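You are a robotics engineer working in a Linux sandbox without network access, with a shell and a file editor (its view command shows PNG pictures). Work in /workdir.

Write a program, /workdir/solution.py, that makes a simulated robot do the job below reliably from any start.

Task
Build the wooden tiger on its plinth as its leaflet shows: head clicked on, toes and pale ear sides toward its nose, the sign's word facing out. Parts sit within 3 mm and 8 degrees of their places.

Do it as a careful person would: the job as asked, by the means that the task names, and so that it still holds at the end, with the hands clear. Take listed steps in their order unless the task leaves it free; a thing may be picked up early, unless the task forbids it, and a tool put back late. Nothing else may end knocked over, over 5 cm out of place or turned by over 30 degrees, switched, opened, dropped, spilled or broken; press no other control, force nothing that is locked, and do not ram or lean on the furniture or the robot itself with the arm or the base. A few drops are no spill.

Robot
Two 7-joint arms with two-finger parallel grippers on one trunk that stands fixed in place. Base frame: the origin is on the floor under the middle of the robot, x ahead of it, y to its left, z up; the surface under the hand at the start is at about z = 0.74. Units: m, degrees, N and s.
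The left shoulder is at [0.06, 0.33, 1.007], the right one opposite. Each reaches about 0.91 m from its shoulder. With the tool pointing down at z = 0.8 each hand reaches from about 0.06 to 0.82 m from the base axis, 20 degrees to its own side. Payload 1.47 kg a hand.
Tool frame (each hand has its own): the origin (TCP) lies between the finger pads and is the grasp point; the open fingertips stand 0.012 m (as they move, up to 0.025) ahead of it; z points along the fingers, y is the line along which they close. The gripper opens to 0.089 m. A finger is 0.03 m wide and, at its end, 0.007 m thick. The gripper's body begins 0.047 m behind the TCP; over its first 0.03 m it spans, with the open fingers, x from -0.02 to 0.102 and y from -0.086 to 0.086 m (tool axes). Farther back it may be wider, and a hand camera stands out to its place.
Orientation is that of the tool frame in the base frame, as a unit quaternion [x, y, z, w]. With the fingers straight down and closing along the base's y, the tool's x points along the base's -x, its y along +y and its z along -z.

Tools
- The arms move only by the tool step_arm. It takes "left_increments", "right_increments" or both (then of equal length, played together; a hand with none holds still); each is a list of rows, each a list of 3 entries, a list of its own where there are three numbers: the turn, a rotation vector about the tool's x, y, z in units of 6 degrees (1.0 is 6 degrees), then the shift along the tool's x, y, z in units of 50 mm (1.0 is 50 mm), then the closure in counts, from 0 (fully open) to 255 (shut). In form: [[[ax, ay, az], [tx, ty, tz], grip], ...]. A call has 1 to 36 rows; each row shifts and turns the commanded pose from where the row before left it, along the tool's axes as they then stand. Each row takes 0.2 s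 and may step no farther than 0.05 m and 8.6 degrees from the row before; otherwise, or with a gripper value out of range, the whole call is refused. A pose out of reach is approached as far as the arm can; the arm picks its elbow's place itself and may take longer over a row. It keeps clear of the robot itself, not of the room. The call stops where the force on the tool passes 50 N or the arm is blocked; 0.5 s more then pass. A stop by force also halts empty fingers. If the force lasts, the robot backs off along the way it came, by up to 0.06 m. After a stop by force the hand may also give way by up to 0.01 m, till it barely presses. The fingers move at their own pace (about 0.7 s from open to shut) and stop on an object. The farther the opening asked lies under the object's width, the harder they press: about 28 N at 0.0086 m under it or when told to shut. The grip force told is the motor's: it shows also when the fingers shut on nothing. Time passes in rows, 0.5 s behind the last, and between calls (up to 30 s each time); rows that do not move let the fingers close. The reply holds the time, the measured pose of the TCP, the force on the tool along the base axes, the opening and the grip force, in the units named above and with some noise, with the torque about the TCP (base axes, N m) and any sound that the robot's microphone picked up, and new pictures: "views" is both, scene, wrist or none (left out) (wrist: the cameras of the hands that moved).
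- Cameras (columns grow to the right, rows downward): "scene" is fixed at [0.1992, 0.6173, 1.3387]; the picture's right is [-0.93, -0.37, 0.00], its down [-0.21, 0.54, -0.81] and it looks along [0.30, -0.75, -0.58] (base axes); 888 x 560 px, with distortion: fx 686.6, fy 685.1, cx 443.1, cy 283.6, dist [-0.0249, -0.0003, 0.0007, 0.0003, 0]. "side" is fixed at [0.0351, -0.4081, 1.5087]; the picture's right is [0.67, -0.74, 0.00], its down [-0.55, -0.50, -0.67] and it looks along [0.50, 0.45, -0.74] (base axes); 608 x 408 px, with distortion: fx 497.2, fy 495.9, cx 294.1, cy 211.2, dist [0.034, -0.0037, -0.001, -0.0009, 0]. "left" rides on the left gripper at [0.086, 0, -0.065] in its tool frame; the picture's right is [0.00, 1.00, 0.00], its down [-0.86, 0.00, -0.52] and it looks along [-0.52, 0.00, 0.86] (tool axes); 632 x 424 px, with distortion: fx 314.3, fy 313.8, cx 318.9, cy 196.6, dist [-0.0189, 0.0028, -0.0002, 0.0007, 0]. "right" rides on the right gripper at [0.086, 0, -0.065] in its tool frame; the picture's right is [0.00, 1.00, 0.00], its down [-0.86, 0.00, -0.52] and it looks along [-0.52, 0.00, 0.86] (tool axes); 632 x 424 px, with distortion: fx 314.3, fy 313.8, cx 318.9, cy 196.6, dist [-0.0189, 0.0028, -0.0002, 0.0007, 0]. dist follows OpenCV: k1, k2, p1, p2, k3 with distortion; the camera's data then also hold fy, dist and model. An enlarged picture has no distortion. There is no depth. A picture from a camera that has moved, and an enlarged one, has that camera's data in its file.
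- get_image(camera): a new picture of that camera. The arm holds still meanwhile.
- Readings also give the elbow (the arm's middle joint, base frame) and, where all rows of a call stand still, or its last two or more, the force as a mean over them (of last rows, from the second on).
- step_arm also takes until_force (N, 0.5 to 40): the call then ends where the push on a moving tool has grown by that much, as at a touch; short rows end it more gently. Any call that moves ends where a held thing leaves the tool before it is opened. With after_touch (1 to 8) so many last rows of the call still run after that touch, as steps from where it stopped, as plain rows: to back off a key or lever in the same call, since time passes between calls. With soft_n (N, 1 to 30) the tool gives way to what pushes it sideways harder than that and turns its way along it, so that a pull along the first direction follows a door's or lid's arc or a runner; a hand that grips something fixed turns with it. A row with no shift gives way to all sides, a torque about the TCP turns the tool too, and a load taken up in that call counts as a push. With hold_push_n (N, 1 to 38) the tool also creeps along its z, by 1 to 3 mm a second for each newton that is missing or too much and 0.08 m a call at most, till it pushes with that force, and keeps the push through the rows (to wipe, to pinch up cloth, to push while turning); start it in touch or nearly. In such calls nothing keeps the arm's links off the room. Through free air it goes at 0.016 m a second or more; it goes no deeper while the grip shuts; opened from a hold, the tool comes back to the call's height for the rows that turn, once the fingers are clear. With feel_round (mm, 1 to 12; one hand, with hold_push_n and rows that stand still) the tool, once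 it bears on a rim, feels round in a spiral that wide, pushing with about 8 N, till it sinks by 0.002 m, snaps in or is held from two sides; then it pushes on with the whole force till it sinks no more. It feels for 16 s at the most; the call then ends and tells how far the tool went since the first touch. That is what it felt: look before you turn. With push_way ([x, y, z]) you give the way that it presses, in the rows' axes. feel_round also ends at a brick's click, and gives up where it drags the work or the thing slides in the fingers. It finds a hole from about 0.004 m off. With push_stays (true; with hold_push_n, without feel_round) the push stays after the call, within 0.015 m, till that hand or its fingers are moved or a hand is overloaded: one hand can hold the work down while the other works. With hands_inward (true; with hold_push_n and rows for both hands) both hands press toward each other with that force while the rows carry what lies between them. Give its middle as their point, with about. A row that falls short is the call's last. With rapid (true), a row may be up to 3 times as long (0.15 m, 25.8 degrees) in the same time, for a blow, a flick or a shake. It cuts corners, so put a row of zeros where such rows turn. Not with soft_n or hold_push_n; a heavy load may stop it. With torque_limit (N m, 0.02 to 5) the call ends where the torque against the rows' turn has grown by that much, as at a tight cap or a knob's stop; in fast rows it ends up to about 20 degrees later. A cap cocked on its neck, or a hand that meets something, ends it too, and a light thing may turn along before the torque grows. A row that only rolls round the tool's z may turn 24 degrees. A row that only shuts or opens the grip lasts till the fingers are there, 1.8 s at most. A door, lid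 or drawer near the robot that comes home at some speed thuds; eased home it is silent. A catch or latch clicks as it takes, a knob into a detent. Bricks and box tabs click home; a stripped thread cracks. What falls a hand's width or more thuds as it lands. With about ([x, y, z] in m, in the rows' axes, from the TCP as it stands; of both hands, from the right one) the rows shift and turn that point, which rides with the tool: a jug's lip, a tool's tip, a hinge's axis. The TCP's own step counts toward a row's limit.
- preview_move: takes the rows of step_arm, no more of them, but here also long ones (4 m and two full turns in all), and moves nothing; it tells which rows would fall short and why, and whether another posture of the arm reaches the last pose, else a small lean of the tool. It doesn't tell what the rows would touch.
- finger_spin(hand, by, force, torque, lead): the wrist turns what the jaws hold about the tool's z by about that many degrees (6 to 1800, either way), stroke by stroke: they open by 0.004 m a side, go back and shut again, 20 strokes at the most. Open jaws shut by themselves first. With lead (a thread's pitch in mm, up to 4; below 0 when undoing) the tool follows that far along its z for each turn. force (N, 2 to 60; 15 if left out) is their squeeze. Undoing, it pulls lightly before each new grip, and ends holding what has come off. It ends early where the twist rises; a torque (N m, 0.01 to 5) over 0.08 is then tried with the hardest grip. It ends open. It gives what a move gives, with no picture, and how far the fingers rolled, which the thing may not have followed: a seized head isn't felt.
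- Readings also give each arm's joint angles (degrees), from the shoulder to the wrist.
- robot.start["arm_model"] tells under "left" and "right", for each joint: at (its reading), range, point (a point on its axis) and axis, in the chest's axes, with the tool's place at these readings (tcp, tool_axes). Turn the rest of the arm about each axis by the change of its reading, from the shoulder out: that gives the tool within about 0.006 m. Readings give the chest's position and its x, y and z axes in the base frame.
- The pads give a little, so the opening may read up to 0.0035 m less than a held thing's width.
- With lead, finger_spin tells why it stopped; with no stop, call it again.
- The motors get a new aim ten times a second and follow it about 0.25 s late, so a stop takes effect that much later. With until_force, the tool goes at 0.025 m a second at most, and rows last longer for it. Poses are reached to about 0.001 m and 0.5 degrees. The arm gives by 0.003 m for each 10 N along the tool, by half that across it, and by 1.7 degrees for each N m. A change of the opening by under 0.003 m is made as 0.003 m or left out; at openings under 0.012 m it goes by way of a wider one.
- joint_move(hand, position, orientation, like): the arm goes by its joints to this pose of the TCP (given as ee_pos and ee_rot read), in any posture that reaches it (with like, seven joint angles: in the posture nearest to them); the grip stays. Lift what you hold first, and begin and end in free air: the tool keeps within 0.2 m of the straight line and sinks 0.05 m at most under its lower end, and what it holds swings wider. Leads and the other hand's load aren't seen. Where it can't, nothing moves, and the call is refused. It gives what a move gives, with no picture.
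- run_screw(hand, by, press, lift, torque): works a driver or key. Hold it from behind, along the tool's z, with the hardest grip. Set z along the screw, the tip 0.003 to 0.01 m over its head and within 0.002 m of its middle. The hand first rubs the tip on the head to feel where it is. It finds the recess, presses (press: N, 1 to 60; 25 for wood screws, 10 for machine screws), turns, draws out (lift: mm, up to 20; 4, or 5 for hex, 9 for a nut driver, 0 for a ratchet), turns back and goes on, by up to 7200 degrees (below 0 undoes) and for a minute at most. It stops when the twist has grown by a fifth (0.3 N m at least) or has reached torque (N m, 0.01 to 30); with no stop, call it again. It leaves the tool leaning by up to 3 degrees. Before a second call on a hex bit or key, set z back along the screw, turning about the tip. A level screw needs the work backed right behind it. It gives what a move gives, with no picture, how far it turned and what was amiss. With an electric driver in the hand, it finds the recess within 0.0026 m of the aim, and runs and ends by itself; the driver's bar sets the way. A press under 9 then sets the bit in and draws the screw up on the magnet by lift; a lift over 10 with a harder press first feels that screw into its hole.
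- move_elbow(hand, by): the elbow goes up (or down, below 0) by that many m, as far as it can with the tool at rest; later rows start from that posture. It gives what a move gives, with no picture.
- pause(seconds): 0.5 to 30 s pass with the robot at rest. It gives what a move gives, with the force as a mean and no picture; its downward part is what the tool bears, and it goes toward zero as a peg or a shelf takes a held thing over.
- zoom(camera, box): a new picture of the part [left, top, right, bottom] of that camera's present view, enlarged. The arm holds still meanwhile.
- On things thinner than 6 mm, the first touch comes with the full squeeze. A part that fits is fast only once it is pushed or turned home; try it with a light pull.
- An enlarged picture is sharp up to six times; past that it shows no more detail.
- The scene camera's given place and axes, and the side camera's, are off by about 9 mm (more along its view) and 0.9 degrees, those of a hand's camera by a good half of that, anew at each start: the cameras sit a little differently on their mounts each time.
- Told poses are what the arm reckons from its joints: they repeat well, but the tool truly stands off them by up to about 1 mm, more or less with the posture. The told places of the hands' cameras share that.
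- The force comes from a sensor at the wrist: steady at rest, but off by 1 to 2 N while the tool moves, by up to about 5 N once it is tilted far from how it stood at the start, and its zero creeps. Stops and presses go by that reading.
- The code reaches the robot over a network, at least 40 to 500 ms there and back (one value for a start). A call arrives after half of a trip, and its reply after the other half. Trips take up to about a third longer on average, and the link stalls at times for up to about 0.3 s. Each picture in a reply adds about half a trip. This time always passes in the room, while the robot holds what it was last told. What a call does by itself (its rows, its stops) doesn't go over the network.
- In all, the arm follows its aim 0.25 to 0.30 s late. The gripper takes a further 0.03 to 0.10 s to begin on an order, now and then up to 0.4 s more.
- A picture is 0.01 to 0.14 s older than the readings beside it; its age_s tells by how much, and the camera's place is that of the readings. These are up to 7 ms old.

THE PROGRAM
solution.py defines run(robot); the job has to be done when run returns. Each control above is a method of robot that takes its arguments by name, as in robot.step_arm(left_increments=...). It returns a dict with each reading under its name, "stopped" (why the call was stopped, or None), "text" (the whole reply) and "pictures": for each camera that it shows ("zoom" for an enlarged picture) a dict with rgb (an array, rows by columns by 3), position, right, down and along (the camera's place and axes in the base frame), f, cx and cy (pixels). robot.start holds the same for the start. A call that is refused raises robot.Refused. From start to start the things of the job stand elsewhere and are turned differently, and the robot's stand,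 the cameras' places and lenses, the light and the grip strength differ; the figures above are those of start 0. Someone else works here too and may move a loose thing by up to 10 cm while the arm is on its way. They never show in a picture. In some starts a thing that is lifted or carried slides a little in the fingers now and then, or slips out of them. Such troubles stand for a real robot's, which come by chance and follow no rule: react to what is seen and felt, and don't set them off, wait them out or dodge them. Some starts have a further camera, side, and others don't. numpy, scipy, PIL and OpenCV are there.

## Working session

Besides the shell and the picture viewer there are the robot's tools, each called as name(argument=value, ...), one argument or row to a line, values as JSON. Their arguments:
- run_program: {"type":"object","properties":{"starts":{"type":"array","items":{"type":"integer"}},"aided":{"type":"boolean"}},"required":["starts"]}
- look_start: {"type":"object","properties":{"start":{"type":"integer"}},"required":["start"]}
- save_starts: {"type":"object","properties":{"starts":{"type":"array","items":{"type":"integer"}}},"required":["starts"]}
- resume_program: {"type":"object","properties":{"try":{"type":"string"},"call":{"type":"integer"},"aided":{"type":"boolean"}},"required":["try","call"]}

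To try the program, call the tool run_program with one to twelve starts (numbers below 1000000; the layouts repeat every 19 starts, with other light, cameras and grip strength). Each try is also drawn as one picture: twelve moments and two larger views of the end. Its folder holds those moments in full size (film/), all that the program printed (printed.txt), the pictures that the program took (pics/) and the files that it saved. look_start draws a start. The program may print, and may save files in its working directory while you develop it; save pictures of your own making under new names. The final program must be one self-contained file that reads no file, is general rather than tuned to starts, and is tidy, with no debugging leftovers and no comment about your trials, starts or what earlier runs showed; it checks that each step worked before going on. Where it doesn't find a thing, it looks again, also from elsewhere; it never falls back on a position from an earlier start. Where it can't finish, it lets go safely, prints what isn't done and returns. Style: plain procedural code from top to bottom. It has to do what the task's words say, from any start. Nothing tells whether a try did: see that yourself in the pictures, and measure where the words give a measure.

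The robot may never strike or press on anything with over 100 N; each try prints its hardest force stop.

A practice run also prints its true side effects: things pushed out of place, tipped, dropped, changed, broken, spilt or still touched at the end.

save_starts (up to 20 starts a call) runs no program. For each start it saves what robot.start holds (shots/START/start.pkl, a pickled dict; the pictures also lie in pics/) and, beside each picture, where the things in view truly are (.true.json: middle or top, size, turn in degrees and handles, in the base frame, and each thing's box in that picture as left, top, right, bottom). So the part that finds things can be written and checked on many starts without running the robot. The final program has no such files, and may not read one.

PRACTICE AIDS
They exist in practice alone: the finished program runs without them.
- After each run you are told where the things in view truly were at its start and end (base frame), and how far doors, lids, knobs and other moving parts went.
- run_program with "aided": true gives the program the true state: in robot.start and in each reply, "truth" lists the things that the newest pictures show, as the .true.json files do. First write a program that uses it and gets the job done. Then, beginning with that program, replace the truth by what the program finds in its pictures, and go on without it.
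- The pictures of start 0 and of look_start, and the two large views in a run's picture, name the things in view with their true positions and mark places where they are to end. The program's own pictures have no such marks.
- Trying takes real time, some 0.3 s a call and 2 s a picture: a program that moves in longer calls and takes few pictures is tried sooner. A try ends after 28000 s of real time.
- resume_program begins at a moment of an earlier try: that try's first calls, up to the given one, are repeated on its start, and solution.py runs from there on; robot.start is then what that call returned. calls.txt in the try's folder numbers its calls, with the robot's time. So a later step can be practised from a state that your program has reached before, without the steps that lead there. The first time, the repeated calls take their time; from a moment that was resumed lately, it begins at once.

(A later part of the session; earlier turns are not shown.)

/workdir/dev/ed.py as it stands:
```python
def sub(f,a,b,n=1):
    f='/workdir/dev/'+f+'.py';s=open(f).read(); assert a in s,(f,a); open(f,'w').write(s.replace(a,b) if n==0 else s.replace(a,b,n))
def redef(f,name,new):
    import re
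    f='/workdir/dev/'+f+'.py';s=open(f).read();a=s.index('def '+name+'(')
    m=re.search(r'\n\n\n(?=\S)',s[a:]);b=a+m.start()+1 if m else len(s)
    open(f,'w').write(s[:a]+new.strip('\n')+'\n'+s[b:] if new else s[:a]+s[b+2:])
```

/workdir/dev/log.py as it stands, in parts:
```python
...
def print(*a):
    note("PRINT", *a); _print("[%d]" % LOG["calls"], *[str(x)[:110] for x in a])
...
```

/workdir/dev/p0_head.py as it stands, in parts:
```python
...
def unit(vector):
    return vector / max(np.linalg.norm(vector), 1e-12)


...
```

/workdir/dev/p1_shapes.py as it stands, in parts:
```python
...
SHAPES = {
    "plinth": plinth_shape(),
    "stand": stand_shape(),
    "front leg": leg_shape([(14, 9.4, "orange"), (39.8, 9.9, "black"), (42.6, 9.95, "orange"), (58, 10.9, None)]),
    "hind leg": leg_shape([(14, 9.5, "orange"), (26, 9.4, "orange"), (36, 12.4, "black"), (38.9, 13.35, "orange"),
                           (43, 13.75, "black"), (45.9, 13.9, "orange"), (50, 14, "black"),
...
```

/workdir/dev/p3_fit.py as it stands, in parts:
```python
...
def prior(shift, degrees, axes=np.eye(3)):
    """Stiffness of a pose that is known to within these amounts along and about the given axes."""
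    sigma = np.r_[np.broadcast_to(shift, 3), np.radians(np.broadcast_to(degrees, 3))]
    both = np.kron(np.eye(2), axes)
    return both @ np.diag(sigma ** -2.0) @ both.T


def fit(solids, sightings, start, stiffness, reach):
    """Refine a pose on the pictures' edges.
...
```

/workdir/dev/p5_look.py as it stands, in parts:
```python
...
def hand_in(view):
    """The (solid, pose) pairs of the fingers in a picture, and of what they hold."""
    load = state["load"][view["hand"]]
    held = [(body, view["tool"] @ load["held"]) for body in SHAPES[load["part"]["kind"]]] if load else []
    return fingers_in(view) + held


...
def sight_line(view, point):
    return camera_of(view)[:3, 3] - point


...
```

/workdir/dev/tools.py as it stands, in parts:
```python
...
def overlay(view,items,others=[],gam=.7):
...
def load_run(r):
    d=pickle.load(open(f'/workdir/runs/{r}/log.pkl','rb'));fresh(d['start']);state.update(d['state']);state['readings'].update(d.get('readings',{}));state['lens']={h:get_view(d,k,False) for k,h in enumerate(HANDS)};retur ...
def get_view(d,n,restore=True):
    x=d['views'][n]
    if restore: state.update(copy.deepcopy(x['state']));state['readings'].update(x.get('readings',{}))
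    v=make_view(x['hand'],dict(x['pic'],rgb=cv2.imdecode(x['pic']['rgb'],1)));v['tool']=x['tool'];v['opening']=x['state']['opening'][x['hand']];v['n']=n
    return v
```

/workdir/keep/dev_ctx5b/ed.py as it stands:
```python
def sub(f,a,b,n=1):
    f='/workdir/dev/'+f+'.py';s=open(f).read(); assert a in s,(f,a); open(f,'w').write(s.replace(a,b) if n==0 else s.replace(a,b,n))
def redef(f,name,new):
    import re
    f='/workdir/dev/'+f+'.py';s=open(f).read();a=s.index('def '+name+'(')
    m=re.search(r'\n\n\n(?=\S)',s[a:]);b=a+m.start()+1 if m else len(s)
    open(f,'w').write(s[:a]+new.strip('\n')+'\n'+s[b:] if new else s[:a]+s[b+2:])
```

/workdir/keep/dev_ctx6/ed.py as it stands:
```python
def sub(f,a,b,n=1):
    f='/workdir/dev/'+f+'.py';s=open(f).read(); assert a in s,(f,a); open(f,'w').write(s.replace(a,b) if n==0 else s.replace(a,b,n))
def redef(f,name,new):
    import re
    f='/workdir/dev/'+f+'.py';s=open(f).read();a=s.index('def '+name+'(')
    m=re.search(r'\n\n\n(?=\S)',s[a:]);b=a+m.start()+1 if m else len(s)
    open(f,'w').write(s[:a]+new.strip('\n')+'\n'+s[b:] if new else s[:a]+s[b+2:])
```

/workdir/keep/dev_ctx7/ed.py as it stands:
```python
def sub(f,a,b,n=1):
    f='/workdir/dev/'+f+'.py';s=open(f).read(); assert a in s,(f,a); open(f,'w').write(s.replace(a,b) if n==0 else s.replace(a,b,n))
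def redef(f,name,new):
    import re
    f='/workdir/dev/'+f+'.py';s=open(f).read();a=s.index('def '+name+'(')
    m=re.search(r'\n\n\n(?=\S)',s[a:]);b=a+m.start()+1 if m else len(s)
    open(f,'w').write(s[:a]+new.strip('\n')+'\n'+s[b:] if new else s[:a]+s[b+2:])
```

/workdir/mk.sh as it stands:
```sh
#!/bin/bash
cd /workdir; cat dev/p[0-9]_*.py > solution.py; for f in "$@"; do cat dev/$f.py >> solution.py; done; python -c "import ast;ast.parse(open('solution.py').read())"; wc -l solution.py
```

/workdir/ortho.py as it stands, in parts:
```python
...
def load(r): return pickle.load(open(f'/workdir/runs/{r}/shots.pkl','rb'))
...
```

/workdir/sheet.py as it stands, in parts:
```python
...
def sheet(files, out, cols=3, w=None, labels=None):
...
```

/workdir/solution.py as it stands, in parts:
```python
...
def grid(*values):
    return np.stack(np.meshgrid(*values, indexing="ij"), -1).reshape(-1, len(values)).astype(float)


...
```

View /workdir/pics/a.png

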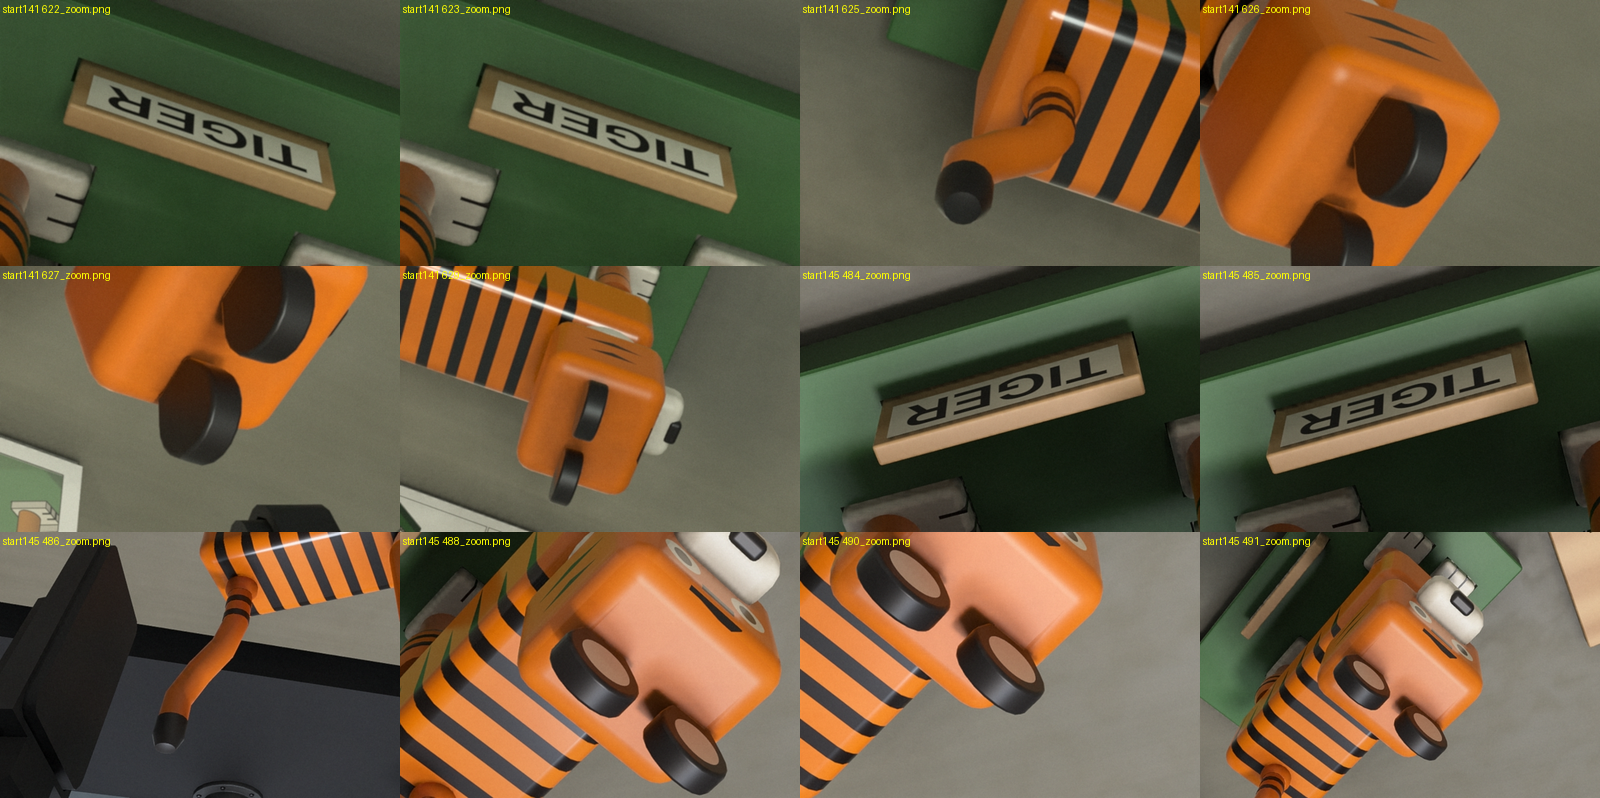

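```bash
cd /workdir; export OMP_NUM_THREADS=1 OPENBLAS_NUM_THREADS=1; cat dev/p1_shapes.py | sed -n 40,165p; ls shots | head -3; python - <<'EOF'
import json,glob
f=sorted(glob.glob('/workdir/shots/*/pics/*scene*.true.json'))[0];d=json.load(open(f));print(f)
T=d if isinstance(d,list) else d.get('things',d)
for t in (T if isinstance(T,list) else [T]):
    if 'tiger' in str(t.get('name')) or t.get('name') in('front leg','neck ruff','name sign'): print(t)
print([k for k in d] if isinstance(d,dict) else set(k for t in d for k in t))
EOF
```

```text
def patch(x, y, z, length, width, colour):
    return spot(grid((x - length / 2, x + length / 2), (y - width / 2, y + width / 2), [z]), Z, colour)


def tenon(length, width, height, colour):
    """A square peg with a chamfered lower end."""
    x, y = length / 2, width / 2
    points = np.r_[grid((-x, x), (-y, y), (1, height)), grid((1 - x, x - 1), (1 - y, y - 1), [0])]
    return solid(points, colour)


def dowel(x, radius, foot, top):
    return turned([(foot, radius, "wood"), (top - 1.5, radius, "wood"), (top, radius - 1.5, None)], x)


def plinth_shape():
    top = grid((-99.5, 99.5), (-57, 57), [21])
    solids = [solid(np.r_[box((-100, 100), (-57.5, 57.5), (0, 20.5)), top], "green"),
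              patch(0, 0, 20.98, 199.5, 114.5, "green"), patch(0, -40.5, 21, 71.2, 6.8, "pocket")]
    return solids + [patch(x, y, 21, 37.1, 25.1, "pocket") for x in (-56.2, 40) for y in (-2.1, 32)]


def stand_shape():
    solids = [solid(box((-80, 80), (-47.5, 47.5), (0, 16)), "wood"), patch(0, 0, 15.98, 159, 94, "wood")]
    holes = [(0, -28, 71, 7), (-55, 25.3, 7, 11), (-5, 25.3, 7, 11), (45, 25.3, 8.6, 8.6)]
    return solids + [patch(x, y, 16, length, width, "hole") for x, y, length, width in holes]


def leg_shape(profile):
    paw = [tenon(36, 24, 3.9, "white"), solid(box((-18, 18), (-12, 12), (2.5, 14), 3), "white")]
    toes = [solid(box((-18.1, -10), (y - 0.5, y + 0.5), (6, 14.1)), "black") for y in (-4, 4)]
    top = spot(ring(profile[-1][1], [6, 0, 58]), Z, "orange")
    return paw + toes + turned(profile, 6) + dowel(6, 4, 58, 69) + [top]


def body_shape():
    solids = [solid(box((-70, 70), (-28, 28), (0, 52), 8.8), "orange"), patch(54.3, 0, 52.02, 8.8, 8.6, "hole")]
    solids += [spot(ring(4.5, centre), Z, "hole") for centre in grid((-48, 48), (-17, 17), [0])]
    for x, low in zip(range(-28, 57, 14), itertools.cycle((18, 26))):
        solids.append(patch(x, 0, 52, 5.45, 38, "black"))
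        solids += [spot(np.r_[grid((x - 2.1, x + 2.1), [y], [43]), grid((x - 0.6, x + 0.6), [y], [low])], Y, "black")
                   for y in (-28, 28)]
    return solids + dowel(-48, 5, 52, 79)


def ruff_shape():
    solids = turned([(0, 19.9, "white"), (4, 24.4, "white"), (10.8, 24.4, "white"), (14.8, 19.9, None)])
    crown = solid(np.r_[ring(24.45, [0, 0, 10.8]), ring(19.95, [0, 0, 14.82])], "white", mark=True)
    return solids + [crown, spot(ring(6.5, [0, 0, 14.84]), Z, "bore")]


def head_shape():
    solids = [solid(box((-25, 25), (-28, 28), (0, 46), 7.7), "orange"),
              solid(box((-38.9, -18), (-15, 15), (4.1, 21.8), 5.7), "white"),
              solid(box((-40, -35), (-5.3, 5.3), (16.7, 22.8), 1.5), "black"),
              spot(ring(5.6, [0, 0, 0]), Z, "hole")]
    for side in (-1, 1):
        solids += [patch(4, 15.5 * side, 46, 6.85, 10.85, "hole"),
                   spot(ring(6, [-25, 11.8 * side, 28.6], about(Y, 90)), X, "white"),
                   spot(ring(3.3, [-25.05, 11.8 * side, 28.6], about(Y, 90)), X, "black")]
    return solids


def ear_shape():
    disc = [ring(11.3, [x, 0, 22.6], about(Y, 90)) for x in (-3.87, 3.87)] + [grid((-3.87, 3.87), (-7, 7), [11])]
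    pale = spot(ring(7.55, [-3.87, 0, 23.1], about(Y, 90)), X, "white")
    return [tenon(6, 10, 11, "wood"), solid(np.concatenate(disc), "black"), pale]


def tail_shape():
    root = turned([(12, 7.95, "orange"), (15.2, 7.95, "orange"), (18.4, 6, "orange"), (22, 6, "black"),
                   (25, 6, "orange"), (30, 6, "black"), (33, 6, None)])
    path = [(0, 33, 0), (0, 33.9, 9), (4.06, 46.1, 30), (13.35, 56.5, 38), (20, 67.2, 18), (20, 76, 0)]
    rings = [ring(6, [x, 0, z], about(Y, tilt)) for x, z, tilt in path]
    bend = [solid(np.r_[a, b], "orange") for a, b in zip(rings, rings[1:])]
    tip = turned([(76, 6, "black"), (82.6, 6, "black"), (86.6, 3.75, None)], 20)
    return [tenon(8, 8, 12, "wood")] + root + bend + tip


def sign_shape():
    plate = solid(np.r_[box((-35, 35), (-3, 3), (2, 34), 0.8), tenon(70, 6, 2.6, None)["points"] * 1000], "wood")
    word = spot(grid((-31.1, 31.1), [-3], (14.3, 32.2)), Y, "white")
    ends = [spot(grid([x], (-2.7, 2.7), (1, 33.7)), X, "wood") for x in (-35, 35)]
    return [plate, word, patch(0, 0, 34, 69.4, 5.4, "wood")] + ends


SHAPES = {
    "plinth": plinth_shape(),
    "stand": stand_shape(),
    "front leg": leg_shape([(14, 9.4, "orange"), (39.8, 9.9, "black"), (42.6, 9.95, "orange"), (58, 10.9, None)]),
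    "hind leg": leg_shape([(14, 9.5, "orange"), (26, 9.4, "orange"), (36, 12.4, "black"), (38.9, 13.35, "orange"),
                           (43, 13.75, "black"), (45.9, 13.9, "orange"), (50, 14, "black"),
                           (52.9, 13.85, "orange"), (58, 12.07, None)]),
    "body": body_shape(),
    "ruff": ruff_shape(),
    "head": head_shape(),
    "ear": ear_shape(),
    "tail": tail_shape(),
    "sign": sign_shape(),
}
# The leaflet's steps: the part, what it goes onto, its place there (mm) and how far it sinks in (mm).
STEPS = [
    ("front leg", "plinth", (-56.2, 32, 14), 7),
    ("front leg", "plinth", (-56.2, -2.1, 14), 7),
    ("hind leg", "plinth", (40, 32, 14), 7),
    ("hind leg", "plinth", (40, -2.1, 14), 7),
    ("body", "plinth", (-2.1, 15, 72), 11),
    ("ruff", "body", (-48, 0, 52), 27),
    ("head", "body", (-48, 0, 66.8), 12.2),
    ("ear", "head", (4, 15.5, 36), 10),
    ("ear", "head", (4, -15.5, 36), 10),
    ("tail", "body", (54.3, 0, 40), 12),
    ("sign", "plinth", (0, -41, 14), 7),
]
LEGS, BODY, RUFF, HEAD = range(4), 4, 5, 6


def corners(solids):
    return np.concatenate([body["points"] for body in solids])


@functools.cache
def bounds(kind):
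    points = corners(SHAPES[kind])
    return np.array([points.min(0), points.max(0)])
0
1
10
/workdir/shots/0/pics/000_scene.true.json
{'name': 'tiger plinth', 'centre': [0.551, 0.07, 0.751], 'size': [0.2, 0.115, 0.022], 'yaw': -178.0, 'tilt': 0, 'foot_top_z': [0.74, 0.762], 'box': [262, 320, 446, 424]}
{'name': 'front leg', 'centre': [0.665, -0.043, 0.774], 'size': [0.036, 0.024, 0.069], 'yaw': -51.0, 'tilt': 0, 'foot_top_z': [0.74, 0.809], 'box': [309, 261, 333, 313]}
{'name': 'front leg', 'centre': [0.397, 0.057, 0.774], 'size': [0.036, 0.024, 0.069], 'yaw': 2.0, 'tilt': 0, 'foot_top_z': [0.74, 0.809], 'box': [457, 353, 492, 408]}
{'name': 'tiger body', 'centre': [0.413, 0.214, 0.779], 'size': [0.14, 0.056, 0.079], 'yaw': -14.0, 'tilt': 0, 'foot_top_z': [0.74, 0.819], 'box': [343, 423, 479, 544]}
{'name': 'neck ruff', 'centre': [0.578, -0.079, 0.747], 'size': [0.049, 0.049, 0.015], 'yaw': -157.0, 'tilt': 0, 'foot_top_z': [0.74, 0.755], 'box': [370, 286, 404, 312]}
{'name': 'tiger ear', 'centre': [0.599, -0.173, 0.763], 'size': [0.008, 0.023, 0.034], 'yaw': -75.0, 'tilt': 0, 'foot_top_z': [0.746, 0.78], 'box': [393, 242, 408, 257]}
{'name': 'tiger ear', 'centre': [0.612, -0.221, 0.763], 'size': [0.008, 0.023, 0.034], 'yaw': -75.0, 'tilt': 0, 'foot_top_z': [0.746, 0.78], 'box': [398, 225, 413, 240]}
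{'name': 'tiger tail', 'centre': [0.42, -0.274, 0.748], 'size': [0.036, 0.016, 0.088], 'yaw': -44.0, 'tilt': 95, 'foot_top_z': [0.732, 0.763], 'box': [509, 236, 552, 261]}
{'name': 'name sign', 'centre': [0.562, -0.24, 0.761], 'size': [0.07, 0.006, 0.034], 'yaw': -75.0, 'tilt': 0, 'foot_top_z': [0.744, 0.778], 'box': [434, 215, 443, 251]}
{'name': 'tiger head', 'centre': [0.442, -0.109, 0.763], 'size': [0.064, 0.056, 0.046], 'yaw': 151.0, 'tilt': 0, 'foot_top_z': [0.74, 0.786], 'box': [463, 275, 513, 326]}
['time_s', 'things']
```

View /workdir/start0/pics/000_scene.png

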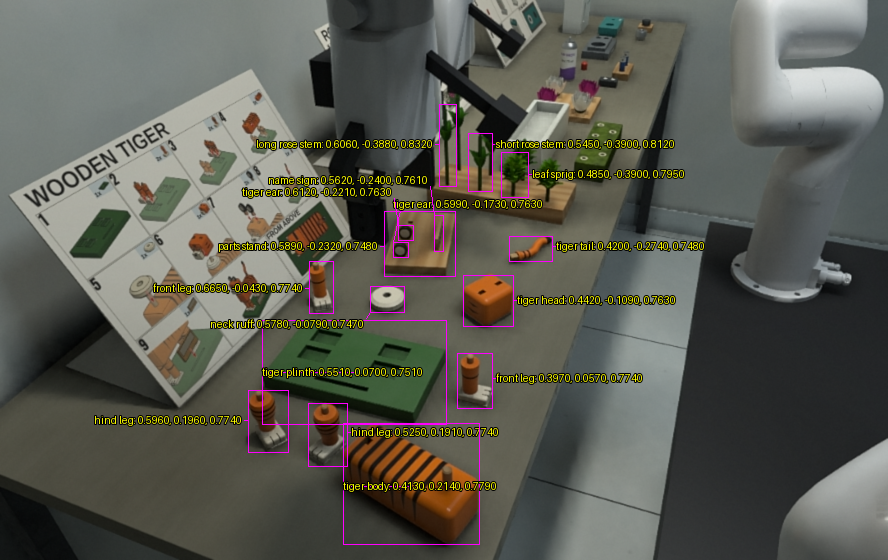

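```bash
cd /workdir; export OMP_NUM_THREADS=1 OPENBLAS_NUM_THREADS=1; cat > /tmp/m.py <<'EOF'
exec(open('/workdir/dev/env.py').read())
import re,glob
M={};Pz={};C={}
for f in sorted(glob.glob('/workdir/runs/02[0-5]_start*/log.txt')):
    L=open(f).read();r=f.split('/')[-2]
    d=pickle.load(open(f'/workdir/runs/{r}/log.pkl','rb'));R=[p for p in d['state']['parts'] if p['kind']=='plinth'][0]['pose'][:3,:3]
    for m in re.finditer(r'MOUNTED (\d+) ([a-z ]+) \((.*?)\)\((.*?)\)',L): M.setdefault((int(m[1]),m[2]),[]).append(np.array((m[3]+' '+m[4]).split(),float))
    for m in re.finditer(r'\[(\d+) \S+ push ([a-z ]+) home.*?\[(\d+) \S+   pushed [a-z ]+ \((.*?)\)',L,re.S):
        C.setdefault(m[2],[]).append(int(m[3])-int(m[1]));Pz.setdefault(m[2],[]).append(np.array(m[4].split(),float)@R)
for k,v in sorted(M.items()): print(k,len(v),np.mean(v,0).round(1),np.std(v,0).round(1))
for k,v in C.items(): print(k,len(v),'calls median',np.median(v),'>12:',sum(x>12 for x in v),'end offset in plinth axes',np.mean(Pz[k],0).round(1),np.std(Pz[k],0).round(1))
print([np.round(p[:2],1).tolist() for p,c in zip(Pz['body'],C['body']) if c>12])
EOF
python /tmp/m.py; python - <<'EOF'
import json,glob
S={}
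for f in glob.glob('/workdir/shots/*/pics/*.true.json'):
    for t in json.load(open(f))['things']:
        if any(w in t['name'] for w in('leg','tiger','ruff','sign')): S.setdefault(t['name'],set()).add(tuple(t['size']))
print(S)
EOF
```

```text
(0, 'front leg') 48 [-0.2 -0.   0.1 -0.  -0.1 -0.1] [0.5 0.6 0.4 0.2 0.1 0.6]
(1, 'front leg') 48 [ 0.  -0.2  0.   0.2 -0.1 -0. ] [0.4 0.6 0.4 0.2 0.2 0.4]
(2, 'hind leg') 48 [ 0.1 -0.   0.2  0.1  0.1 -0. ] [0.5 0.4 0.4 0.2 0.2 0.3]
(3, 'hind leg') 48 [ 0.  -0.1  0.2  0.1 -0.  -0. ] [0.5 0.5 0.4 0.2 0.2 0.3]
(4, 'body') 48 [ 1.3  0.1  0.3  0.1 -0.1  0. ] [0.6 0.5 0.5 0.1 0.2 0.2]
(5, 'ruff') 48 [-0.2  0.2  1.9  0.   0.  -0.4] [0.6 0.5 0.3 0.1 0.2 0.6]
(6, 'head') 48 [ 0.2  0.1  0.  -0.  -0.   0.1] [0.8 0.8 0.3 0.1 0.2 0.3]
(7, 'ear') 48 [ 0.   0.8  0.8  0.1 -0.2  0.8] [0.4 0.6 1.  0.2 0.4 0.8]
(8, 'ear') 48 [-0.1  0.1  0.1 -0.1 -0.   0.6] [0.4 0.7 0.8 0.2 0.3 0.9]
(9, 'tail') 48 [ 1.1  0.2  1.1 -0.   2.1  0.2] [0.9 0.4 0.6 0.3 1.  0.6]
(10, 'sign') 47 [-0.   0.1 -0.2 -0.4  0.   0.1] [0.5 0.5 0.7 0.6 0.2 0.3]
front leg 97 calls median 5.0 >12: 8 end offset in plinth axes [-0.1 -0.1 -0. ] [0.4 0.4 1. ]
hind leg 97 calls median 5.0 >12: 11 end offset in plinth axes [0.2 0.  0.3] [0.4 0.4 0.9]
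body 55 calls median 9.0 >12: 9 end offset in plinth axes [ 0.9 -0.   2. ] [0.6 0.5 3.5]
ruff 48 calls median 6.0 >12: 1 end offset in plinth axes [-0.1  0.1  1.2] [0.5 0.5 0.4]
head 48 calls median 5.0 >12: 0 end offset in plinth axes [0.  0.  9.3] [0.3 0.3 0.5]
ear 97 calls median 5.0 >12: 4 end offset in plinth axes [-0.1  0.1 -0.1] [0.4 0.5 1.4]
tail 48 calls median 5.0 >12: 9 end offset in plinth axes [-0.1  0.   0.5] [0.4 0.4 0.6]
sign 54 calls median 6.0 >12: 16 end offset in plinth axes [ 0.1 -0.4 -0. ] [0.6 0.5 2.2]
[[0.2, -0.6], [-0.7, -0.7], [0.0, -0.6], [1.1, -1.1], [0.4, -0.7], [1.3, -0.9], [2.6, 0.1], [0.6, -0.6], [0.4, -0.8]]
{'tiger plinth': {(0.2, 0.115, 0.022)}, 'front leg': {(0.036, 0.024, 0.069)}, 'hind leg': {(0.038, 0.028, 0.069)}, 'tiger body': {(0.14, 0.056, 0.079)}, 'neck ruff': {(0.049, 0.049, 0.015)}, 'tiger ear': {(0.008, 0.023, 0.034)}, 'tiger tail': {(0.036, 0.016, 0.088)}, 'name sign': {(0.07, 0.006, 0.034)}, 'tiger head': {(0.064, 0.056, 0.046)}}
```

```bash
cd /workdir; grep -H "search.*('body'" runs/*/log.txt | cut -c1-210
```

```text
runs/015_start0/log.txt:[452 875s] search (557 45 760) r 70 [155, 156] True 0.80 [('body', '(581 4 786)', '(-0.30 -0.95 0.04)')]
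runs/017_start7/log.txt:[367 838s] search (343 41 769) r 70 [140, 141] True ['body 0.78', 'hind leg 0.73', 'body 0.82'] [('body', '(342 51 812)', '(-0.63 -0.01 0.78)')]
runs/017_start9/log.txt:[220 349s] search (536 297 760) r 70 [74, 75] True ['body 0.85', 'body 0.87'] [('body', '(546 298 780)', '(-0.00 0.00 1.00)')]
runs/019_start32/log.txt:[104 276s] search (528 316 779) r 35 [48, 49] True ['body 0.73', 'head 0.66', 'hind leg 0.65', 'front leg 0.81', 'body 0.65'] [('body', '(532 304 795)', '(-0.02 -0.01 1.00)')]
runs/019_start35/log.txt:[211 383s] search (534 215 765) r 70 [75, 76] True ['body 0.92', 'body 0.91'] [('body', '(549 222 778)', '(0.00 0.02 1.00)')]
runs/020_start19/log.txt:[219 369s] search (492 183 764) r 70 [74, 75] True ['body 0.91', 'body 0.90'] [('body', '(491 182 777)', '(-0.00 -0.00 1.00)')]
runs/022_start105/log.txt:[213 390s] search (465 218 763) r 70 [75, 76] True ['body 0.89', 'body 0.89'] [('body', '(456 235 779)', '(-0.01 -0.00 1.00)')]
```

```bash
cd /workdir; export OMP_NUM_THREADS=1 OPENBLAS_NUM_THREADS=1; cat > /tmp/u.py <<'EOF'
exec(open('/workdir/dev/env.py').read())
ims=[];lab=[]
for r,ns in (('015_start0',range(155,161)),):
    d=load_run(r)
    for n in ns:
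        v=get_view(d,n);E=[e for e in d['events'] if e[3][-1]==n and e[1]=='body']
        if not E: continue
        T=max(E,key=lambda e:e[5][1])[5][0];T=fit(SHAPES['body'],[(v,np.eye(4),hand_in(v))],T,prior(.003,3),.002)
        ims.append(overlay(v,[(SHAPES['body'],T)],hand_in(v)));lab.append('%s %d %.2f'%(r,n,unit(sight_line(v,T[:3,3]))@T[:3,2]))
sheet(ims,'/workdir/pics/a.png',2,760,lab)
EOF
python /tmp/u.py
```

```text
(no output)
```

View /workdir/pics/a.png

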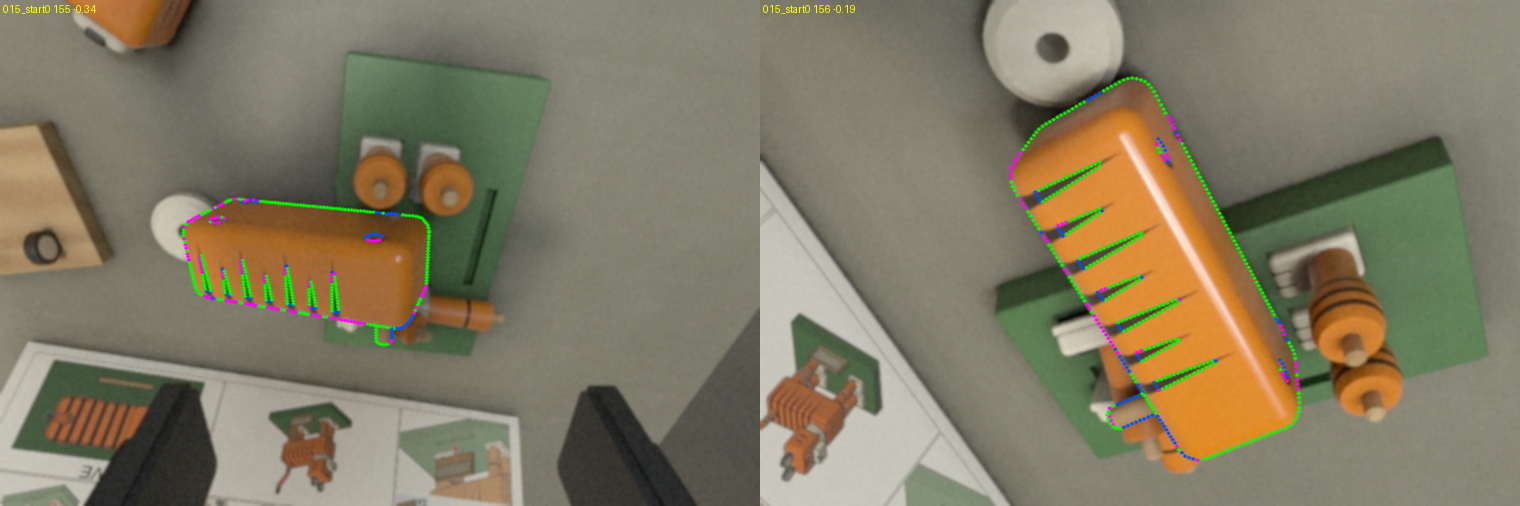

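```bash
cd /workdir; cp solution.py keep/solution_19of19.py; rm -rf keep/dev_ctx8; cp -r dev keep/dev_ctx8; cd dev; PYTHONPATH=. python - <<'EOF'
from ed import *
sub('p1_shapes','grid((-48, 48), (-17, 17), [0])','grid((-50, 46), (-17, 17), [0])')
sub('p1_shapes','("body", "plinth", (-2.1, 15, 72), 11)','("body", "plinth", (-0.2, 15, 72), 11)')
EOF
cd ..; ./mk.sh log
```

```text
2372 solution.py
```

run_program(
  starts=[147,148,149,150,151,152],
)

```text
start 147: the program ran to its end; ended at 678 s after 433 calls; force stops 0; side effects: none; picture: runs/030_start147/film.png
truly, at the start (base frame, m): tiger plinth middle [0.542, 0.181, 0.751], turned -84.0 degrees; front leg middle [0.33, 0.074, 0.774], turned -143.0 degrees; front leg middle [0.443, 0.037, 0.774], turned 172.0 degrees; hind leg middle [0.552, 0.395, 0.774], turned -151.0 degrees; hind leg middle [0.36, 0.242, 0.774], turned 139.0 degrees; tiger body middle [0.437, 0.377, 0.779], turned -110.0 degrees; neck ruff middle [0.302, -0.172, 0.747], turned -119.0 degrees; tiger ear middle [0.593, 0.008, 0.763], turned -110.0 degrees; tiger ear middle [0.576, -0.04, 0.763], turned -110.0 degrees; tiger tail middle [0.425, 0.22, 0.748], turned -1.0 degrees; name sign middle [0.525, -0.026, 0.761], turned -110.0 degrees; tiger head middle [0.386, -0.073, 0.763], turned 147.0 degrees; leaf sprig middle [0.375, -0.24, 0.795], turned -90.0 degrees; leaf sprig middle [0.435, -0.24, 0.795], turned -90.0 degrees; short rose stem middle [0.495, -0.24, 0.812], turned -90.0 degrees; long rose stem middle [0.555, -0.239, 0.832], turned -90.0 degrees
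truly, at the end (base frame, m): tiger plinth middle [0.543, 0.181, 0.751], turned -84.0 degrees; front leg middle [0.535, 0.236, 0.788], turned -84.0 degrees; front leg middle [0.569, 0.239, 0.788], turned -84.0 degrees; hind leg middle [0.58, 0.143, 0.788], turned -84.0 degrees; hind leg middle [0.545, 0.139, 0.788], turned -84.0 degrees; tiger body middle [0.559, 0.181, 0.851], turned -84.0 degrees; neck ruff middle [0.554, 0.23, 0.871], turned 108.0 degrees; tiger ear middle [0.539, 0.223, 0.931], turned -86.0 degrees; tiger ear middle [0.569, 0.226, 0.931], turned -82.0 degrees; tiger tail middle [0.566, 0.116, 0.896], turned -83.0 degrees; name sign middle [0.503, 0.177, 0.771], turned -84.0 degrees; tiger head middle [0.553, 0.236, 0.902], turned -84.0 degrees; moss block middle [0.335, -0.49, 0.758], turned -90.0 degrees; leaf sprig middle [0.435, -0.3, 0.795], turned -90.0 degrees; long planter middle [0.46, -0.49, 0.771], turned -90.0 degrees; leaf sprig middle [0.375, -0.24, 0.795], turned -90.0 degrees
[433] The tiger is built.
built 11 calls 433 cpu 127 MB 361

start 148: the program ran to its end; ended at 699 s after 404 calls; force stops 0; side effects: none; picture: runs/030_start148/film.png
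truly, at the start (base frame, m): tiger plinth middle [0.531, 0.064, 0.751], turned -40.0 degrees; front leg middle [0.362, 0.098, 0.774], turned 17.0 degrees; front leg middle [0.407, 0.324, 0.774], turned 77.0 degrees; hind leg middle [0.414, 0.232, 0.774], turned 153.0 degrees; hind leg middle [0.489, 0.33, 0.774], turned 28.0 degrees; tiger body middle [0.617, 0.28, 0.779], turned -111.0 degrees; neck ruff middle [0.459, -0.144, 0.747], turned -37.0 degrees; tiger ear middle [0.638, -0.096, 0.763], turned -95.0 degrees; tiger ear middle [0.633, -0.145, 0.763], turned -95.0 degrees; tiger tail middle [0.495, -0.239, 0.747], turned 16.0 degrees; name sign middle [0.58, -0.146, 0.761], turned -95.0 degrees; tiger head middle [0.372, -0.19, 0.763], turned 82.0 degrees; leaf sprig middle [0.485, -0.34, 0.795], turned -90.0 degrees; leaf sprig middle [0.425, -0.34, 0.795], turned -90.0 degrees; short rose stem middle [0.545, -0.34, 0.812], turned -90.0 degrees; long rose stem middle [0.605, -0.338, 0.832], turned -90.0 degrees
truly, at the end (base frame, m): tiger plinth middle [0.531, 0.064, 0.751], turned -40.0 degrees; front leg middle [0.51, 0.124, 0.788], turned -40.0 degrees; front leg middle [0.488, 0.098, 0.788], turned -40.0 degrees; hind leg middle [0.562, 0.036, 0.788], turned -41.0 degrees; hind leg middle [0.584, 0.062, 0.788], turned -40.0 degrees; tiger body middle [0.542, 0.076, 0.851], turned -40.0 degrees; neck ruff middle [0.506, 0.107, 0.871], turned 96.0 degrees; tiger ear middle [0.498, 0.092, 0.931], turned -39.0 degrees; tiger ear middle [0.518, 0.116, 0.931], turned -40.0 degrees; tiger tail middle [0.591, 0.034, 0.896], turned -40.0 degrees; name sign middle [0.505, 0.033, 0.771], turned -39.0 degrees; tiger head middle [0.5, 0.111, 0.902],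 turned -40.0 degrees; leaf sprig middle [0.425, -0.34, 0.795], turned -90.0 degrees; leaf sprig middle [0.485, -0.4, 0.795], turned -90.0 degrees; moss block middle [0.385, -0.59, 0.758], turned -90.0 degrees; leaf sprig middle [0.485, -0.34, 0.795], turned -90.0 degrees
truly, parts that move: light switch rocker turns from -7 (shut) to 7 (open) degrees: 7 at the start, 7 to 7 on the way, 7 at the end
[403] The tiger is built.
built 11 calls 403 cpu 143 MB 356

start 149: the program ran to its end; ended at 881 s after 440 calls; force stops 0; side effects: none; picture: runs/030_start149/film.png
truly, at the start (base frame, m): tiger plinth middle [0.509, 0.084, 0.751], turned -1.0 degrees; front leg middle [0.367, 0.295, 0.774], turned 54.0 degrees; front leg middle [0.454, 0.265, 0.774], turned 59.0 degrees; hind leg middle [0.393, 0.225, 0.774], turned 68.0 degrees; hind leg middle [0.375, 0.394, 0.774], turned 72.0 degrees; tiger body middle [0.566, 0.297, 0.779], turned -122.0 degrees; neck ruff middle [0.608, -0.041, 0.747], turned -21.0 degrees; tiger ear middle [0.517, -0.069, 0.763], turned -89.0 degrees; tiger ear middle [0.517, -0.119, 0.763], turned -89.0 degrees; tiger tail middle [0.589, -0.21, 0.747], turned -108.0 degrees; name sign middle [0.464, -0.125, 0.761], turned -89.0 degrees; tiger head middle [0.321, -0.148, 0.763], turned 126.0 degrees; tiger leaflet middle [0.764, 0.156, 0.873], turned -93.0 degrees; leaf sprig middle [0.375, -0.29, 0.795], turned -90.0 degrees; leaf sprig middle [0.435, -0.29, 0.795], turned -90.0 degrees; short rose stem middle [0.495, -0.29, 0.812], turned -90.0 degrees
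truly, at the end (base frame, m): tiger plinth middle [0.51, 0.084, 0.751], turned -1.0 degrees; front leg middle [0.454, 0.083, 0.788], turned -1.0 degrees; front leg middle [0.455, 0.117, 0.788], turned -1.0 degrees; hind leg middle [0.552, 0.116, 0.788], turned -1.0 degrees; hind leg middle [0.551, 0.081, 0.788], turned -1.0 degrees; tiger body middle [0.511, 0.099, 0.851], turned -1.0 degrees; neck ruff middle [0.463, 0.1, 0.871], turned -160.0 degrees; tiger ear middle [0.468, 0.115, 0.931], turned -1.0 degrees; tiger ear middle [0.467, 0.084, 0.931], turned -1.0 degrees; tiger tail middle [0.578, 0.097, 0.896], turned -1.0 degrees; name sign middle [0.508, 0.045, 0.771], turned -1.0 degrees; tiger head middle [0.456, 0.099, 0.902], turned -2.0 degrees; moss block middle [0.335, -0.54, 0.758], turned -90.0 degrees; leaf sprig middle [0.435, -0.35, 0.795], turned -90.0 degrees; leaf sprig middle [0.375, -0.29, 0.795], turned -90.0 degrees; short rose stem middle [0.495, -0.35, 0.812], turned -90.0 degrees
truly, parts that move: light switch rocker turns from -7 (shut) to 7 (open) degrees: 7 at the start, 7 to 7 on the way, 7 at the end
[440] The tiger is built.
built 11 calls 440 cpu 155 MB 360

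start 150: the program ran to its end; ended at 688 s after 411 calls; force stops 0; side effects: none; picture: runs/030_start150/film.png
truly, at the start (base frame, m): tiger plinth middle [0.495, 0.06, 0.751], turned -90.0 degrees; front leg middle [0.465, 0.218, 0.774], turned -179.0 degrees; front leg middle [0.635, 0.11, 0.774], turned -110.0 degrees; hind leg middle [0.353, 0.195, 0.774], turned -76.0 degrees; hind leg middle [0.349, 0.119, 0.774], turned 6.0 degrees; tiger body middle [0.604, 0.264, 0.779], turned 77.0 degrees; neck ruff middle [0.423, -0.201, 0.747], turned 63.0 degrees; tiger ear middle [0.625, -0.133, 0.763], turned -84.0 degrees; tiger ear middle [0.63, -0.183, 0.763], turned -84.0 degrees; tiger tail middle [0.62, -0.012, 0.747], turned -119.0 degrees; name sign middle [0.578, -0.193, 0.761], turned -84.0 degrees; tiger head middle [0.38, 0.038, 0.763], turned -115.0 degrees; leaf sprig middle [0.425, -0.34, 0.795], turned -90.0 degrees; leaf sprig middle [0.485, -0.34, 0.795], turned -90.0 degrees; short rose stem middle [0.545, -0.34, 0.812], turned -90.0 degrees; long rose stem middle [0.605, -0.338, 0.832], turned -90.0 degrees
truly, at the end (base frame, m): tiger plinth middle [0.495, 0.06, 0.751], turned -90.0 degrees; front leg middle [0.494, 0.116, 0.788], turned -90.0 degrees; front leg middle [0.528, 0.116, 0.788], turned -90.0 degrees; hind leg middle [0.494, 0.019, 0.788], turned -90.0 degrees; hind leg middle [0.528, 0.019, 0.788], turned -90.0 degrees; tiger body middle [0.511, 0.06, 0.851], turned -90.0 degrees; neck ruff middle [0.512, 0.108, 0.871], turned 55.0 degrees; tiger ear middle [0.527, 0.104, 0.931], turned -88.0 degrees; tiger ear middle [0.496, 0.104, 0.931], turned -88.0 degrees; tiger tail middle [0.512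, -0.006, 0.896], turned -90.0 degrees; name sign middle [0.455, 0.06, 0.771], turned -90.0 degrees; tiger head middle [0.511, 0.115, 0.902], turned -90.0 degrees; leaf sprig middle [0.425, -0.34, 0.795], turned -90.0 degrees; leaf sprig middle [0.485, -0.4, 0.795], turned -90.0 degrees; moss block middle [0.385, -0.59, 0.758], turned -90.0 degrees; leaf sprig middle [0.485, -0.34, 0.795], turned -90.0 degrees
[411] The tiger is built.
built 11 calls 411 cpu 126 MB 360

start 151: the program ran to its end; ended at 641 s after 393 calls; force stops 0; side effects: none; picture: runs/030_start151/film.png
truly, at the start (base frame, m): tiger plinth middle [0.363, 0.079, 0.751], turned -58.0 degrees; front leg middle [0.505, 0.035, 0.774], turned 37.0 degrees; front leg middle [0.548, 0.341, 0.774], turned 142.0 degrees; hind leg middle [0.506, 0.179, 0.774], turned 125.0 degrees; hind leg middle [0.508, 0.242, 0.774], turned 158.0 degrees; tiger body middle [0.582, 0.091, 0.779], turned 101.0 degrees; neck ruff middle [0.383, -0.168, 0.747], turned 146.0 degrees; tiger ear middle [0.552, -0.136, 0.763], turned -103.0 degrees; tiger ear middle [0.541, -0.185, 0.763], turned -103.0 degrees; tiger tail middle [0.54, -0.042, 0.748], turned 89.0 degrees; name sign middle [0.488, -0.178, 0.761], turned -103.0 degrees; tiger head middle [0.37, -0.261, 0.763], turned 99.0 degrees; long rose stem middle [0.555, -0.338, 0.832], turned -90.0 degrees; short rose stem middle [0.495, -0.34, 0.812], turned -90.0 degrees; leaf sprig middle [0.435, -0.34, 0.795], turned -90.0 degrees; leaf sprig middle [0.375, -0.34, 0.795], turned -90.0 degrees
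truly, at the end (base frame, m): tiger plinth middle [0.363, 0.079, 0.751], turned -58.0 degrees; front leg middle [0.36, 0.144, 0.788], turned -58.0 degrees; front leg middle [0.331, 0.126, 0.788], turned -58.0 degrees; hind leg middle [0.383, 0.044, 0.788], turned -57.0 degrees; hind leg middle [0.412, 0.062, 0.788], turned -57.0 degrees; tiger body middle [0.376, 0.089, 0.851], turned -58.0 degrees; neck ruff middle [0.35, 0.13, 0.871], turned -170.0 degrees; tiger ear middle [0.339, 0.118, 0.931], turned -56.0 degrees; tiger ear middle [0.365, 0.135, 0.931], turned -56.0 degrees; tiger tail middle [0.412, 0.033, 0.896], turned -58.0 degrees; name sign middle [0.33, 0.058, 0.771], turned -57.0 degrees; tiger head middle [0.346, 0.135, 0.902], turned -57.0 degrees; leaf sprig middle [0.375, -0.34, 0.795], turned -90.0 degrees; leaf sprig middle [0.435, -0.4, 0.795], turned -90.0 degrees; moss block middle [0.335, -0.59, 0.758], turned -90.0 degrees; leaf sprig middle [0.435, -0.34, 0.795], turned -90.0 degrees
[392] The tiger is built.
built 11 calls 392 cpu 127 MB 361

start 152: the program ran to its end; ended at 704 s after 442 calls; force stops 0; side effects: none; picture: runs/030_start152/film.png
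truly, at the start (base frame, m): tiger plinth middle [0.551, 0.07, 0.751], turned -178.0 degrees; front leg middle [0.665, -0.043, 0.774], turned -51.0 degrees; front leg middle [0.397, 0.057, 0.774], turned 2.0 degrees; hind leg middle [0.596, 0.196, 0.774], turned -33.0 degrees; hind leg middle [0.525, 0.191, 0.774], turned -106.0 degrees; tiger body middle [0.413, 0.214, 0.779], turned -14.0 degrees; neck ruff middle [0.578, -0.079, 0.747], turned -157.0 degrees; tiger ear middle [0.599, -0.173, 0.763], turned -75.0 degrees; tiger ear middle [0.612, -0.221, 0.763], turned -75.0 degrees; tiger tail middle [0.42, -0.274, 0.748], turned -44.0 degrees; name sign middle [0.562, -0.24, 0.761], turned -75.0 degrees; tiger head middle [0.442, -0.109, 0.763], turned 151.0 degrees; leaf sprig middle [0.425, -0.39, 0.795], turned -90.0 degrees; leaf sprig middle [0.485, -0.39, 0.795], turned -90.0 degrees; short rose stem middle [0.545, -0.39, 0.812], turned -90.0 degrees; long rose stem middle [0.606, -0.388, 0.832], turned -90.0 degrees
truly, at the end (base frame, m): tiger plinth middle [0.551, 0.069, 0.751], turned -178.0 degrees; front leg middle [0.607, 0.074, 0.788], turned -177.0 degrees; front leg middle [0.609, 0.039, 0.788], turned -177.0 degrees; hind leg middle [0.511, 0.069, 0.788], turned -177.0 degrees; hind leg middle [0.512, 0.036, 0.788], turned -177.0 degrees; tiger body middle [0.552, 0.054, 0.851], turned -178.0 degrees; neck ruff middle [0.6, 0.055, 0.871], turned 160.0 degrees; tiger ear middle [0.595, 0.071, 0.931], turned -177.0 degrees; tiger ear middle [0.596, 0.039, 0.931], turned -177.0 degrees; tiger tail middle [0.486, 0.052, 0.896], turned -179.0 degrees; name sign middle [0.55, 0.109, 0.771], turned -177.0 degrees; tiger head middle [0.607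, 0.056, 0.902], turned -177.0 degrees; leaf sprig middle [0.425, -0.39, 0.795], turned -90.0 degrees; leaf sprig middle [0.485, -0.45, 0.795], turned -90.0 degrees; leaf sprig middle [0.485, -0.39, 0.795], turned -90.0 degrees; moss block middle [0.385, -0.64, 0.758], turned -90.0 degrees
[442] The tiger is built.
built 11 calls 442 cpu 133 MB 358
```

```bash
cd /workdir; export OMP_NUM_THREADS=1 OPENBLAS_NUM_THREADS=1; sed 's/02\[0-5\]_start/030_start/' /tmp/m.py > /tmp/m2.py; python /tmp/m2.py | grep -E "body|tail"; for r in runs/030_start*; do awk '/push body/{f=1} f{print} /pushed body/{f=0}' $r/log.txt | cut -c1-130 | head -12; echo; done | head -60
```

```text
(4, 'body') 6 [ 0.3  0.2  0.3  0.1  0.  -0.1] [0.4 0.3 0.4 0.1 0.3 0.2]
(9, 'tail') 6 [1.4 0.2 1.3 0.2 2.4 0.1] [0.6 0.3 0.4 0.2 0.7 0.8]
body 6 calls median 5.0 >12: 0 end offset in plinth axes [0.1 0.1 0.7] [0.5 0.3 0.2]
tail 6 calls median 10.5 >12: 2 end offset in plinth axes [0.2 0.1 0.8] [0.5 0.4 0.4]
[198 312s] push body home (558.0 183.0 854.5)
[200 319s]     l {'until_f': 4} rel (-0.3 0.2 0.8) F (0.4 0.0 -1.9) (0.01 0.09 0.01) gap 0.056 TOUCH 
[200 319s]   pushed body (-0.3 0.2 0.8)(0.0 0.0 -0.1)

[169 309s] push body home (540.2 73.5 854.8)
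[174 320s]     l {'until_f': 4} rel (-0.2 0.4 0.7) F (0.8 -0.1 -1.2) (0.01 0.01 0.01) gap 0.0559 TOUCH 
[174 320s]   pushed body (-0.2 0.4 0.7)(-0.2 -0.1 -0.0)

[199 406s] push body home (510.3 98.8 855.5)
[204 419s]     l {'until_f': 4} rel (0.0 0.4 0.8) F (0.1 -0.1 -1.5) (0.03 -0.01 -0.02) gap 0.056 TOUCH 
[204 419s]   pushed body (0.0 0.4 0.8)(-0.0 -0.1 -0.0)

[193 321s] push body home (510.0 61.6 855.9)
[195 329s]     l {'until_f': 4} rel (0.1 0.1 0.2) F (-0.5 -0.5 -1.5) (0.09 -0.08 0.00) gap 0.0559 TOUCH 
[195 329s]   pushed body (0.1 0.1 0.2)(-0.2 0.1 -0.3)

[181 308s] push body home (375.1 87.4 854.1)
[186 318s]     l {'until_f': 4} rel (0.3 0.2 0.9) F (1.2 -0.3 -2.4) (0.01 0.14 0.00) gap 0.0561 TOUCH 
[186 318s]   pushed body (0.3 0.2 0.9)(0.3 0.4 -0.0)

[212 341s] push body home (552.4 55.1 855.1)
[217 348s]     l {'until_f': 4} rel (0.8 0.2 10.4) F (-0.2 0.0 -1.7) (0.00 0.00 0.00) gap 0.0561 TOUCH 
[222 356s]     l {'until_f': 4} rel (-1.1 0.3 0.7) F (0.1 0.0 -1.8) (0.00 0.01 0.01) gap 0.0561 TOUCH 
[222 356s]   pushed body (-1.1 0.3 0.7)(0.0 -0.1 0.0)
```

```bash
cd /workdir/dev; PYTHONPATH=. python - <<'EOF'
from ed import *
sub('p1_shapes','(-0.2, 15, 72)','(-0.4, 15, 72)')
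EOF
cd ..; ./mk.sh; awk 'length>120' solution.py | wc -l; grep -c "LOG\|pickle\|truth\|open(" solution.py; diff solution.py keep/solution_19of19.py
```

```text
2235 solution.py
0
0
171c171
<     solids += [spot(ring(4.5, centre), Z, "hole") for centre in grid((-50, 46), (-17, 17), [0])]
---
>     solids += [spot(ring(4.5, centre), Z, "hole") for centre in grid((-48, 48), (-17, 17), [0])]
240c240
<     ("body", "plinth", (-0.4, 15, 72), 11),
---
>     ("body", "plinth", (-2.1, 15, 72), 11),
```

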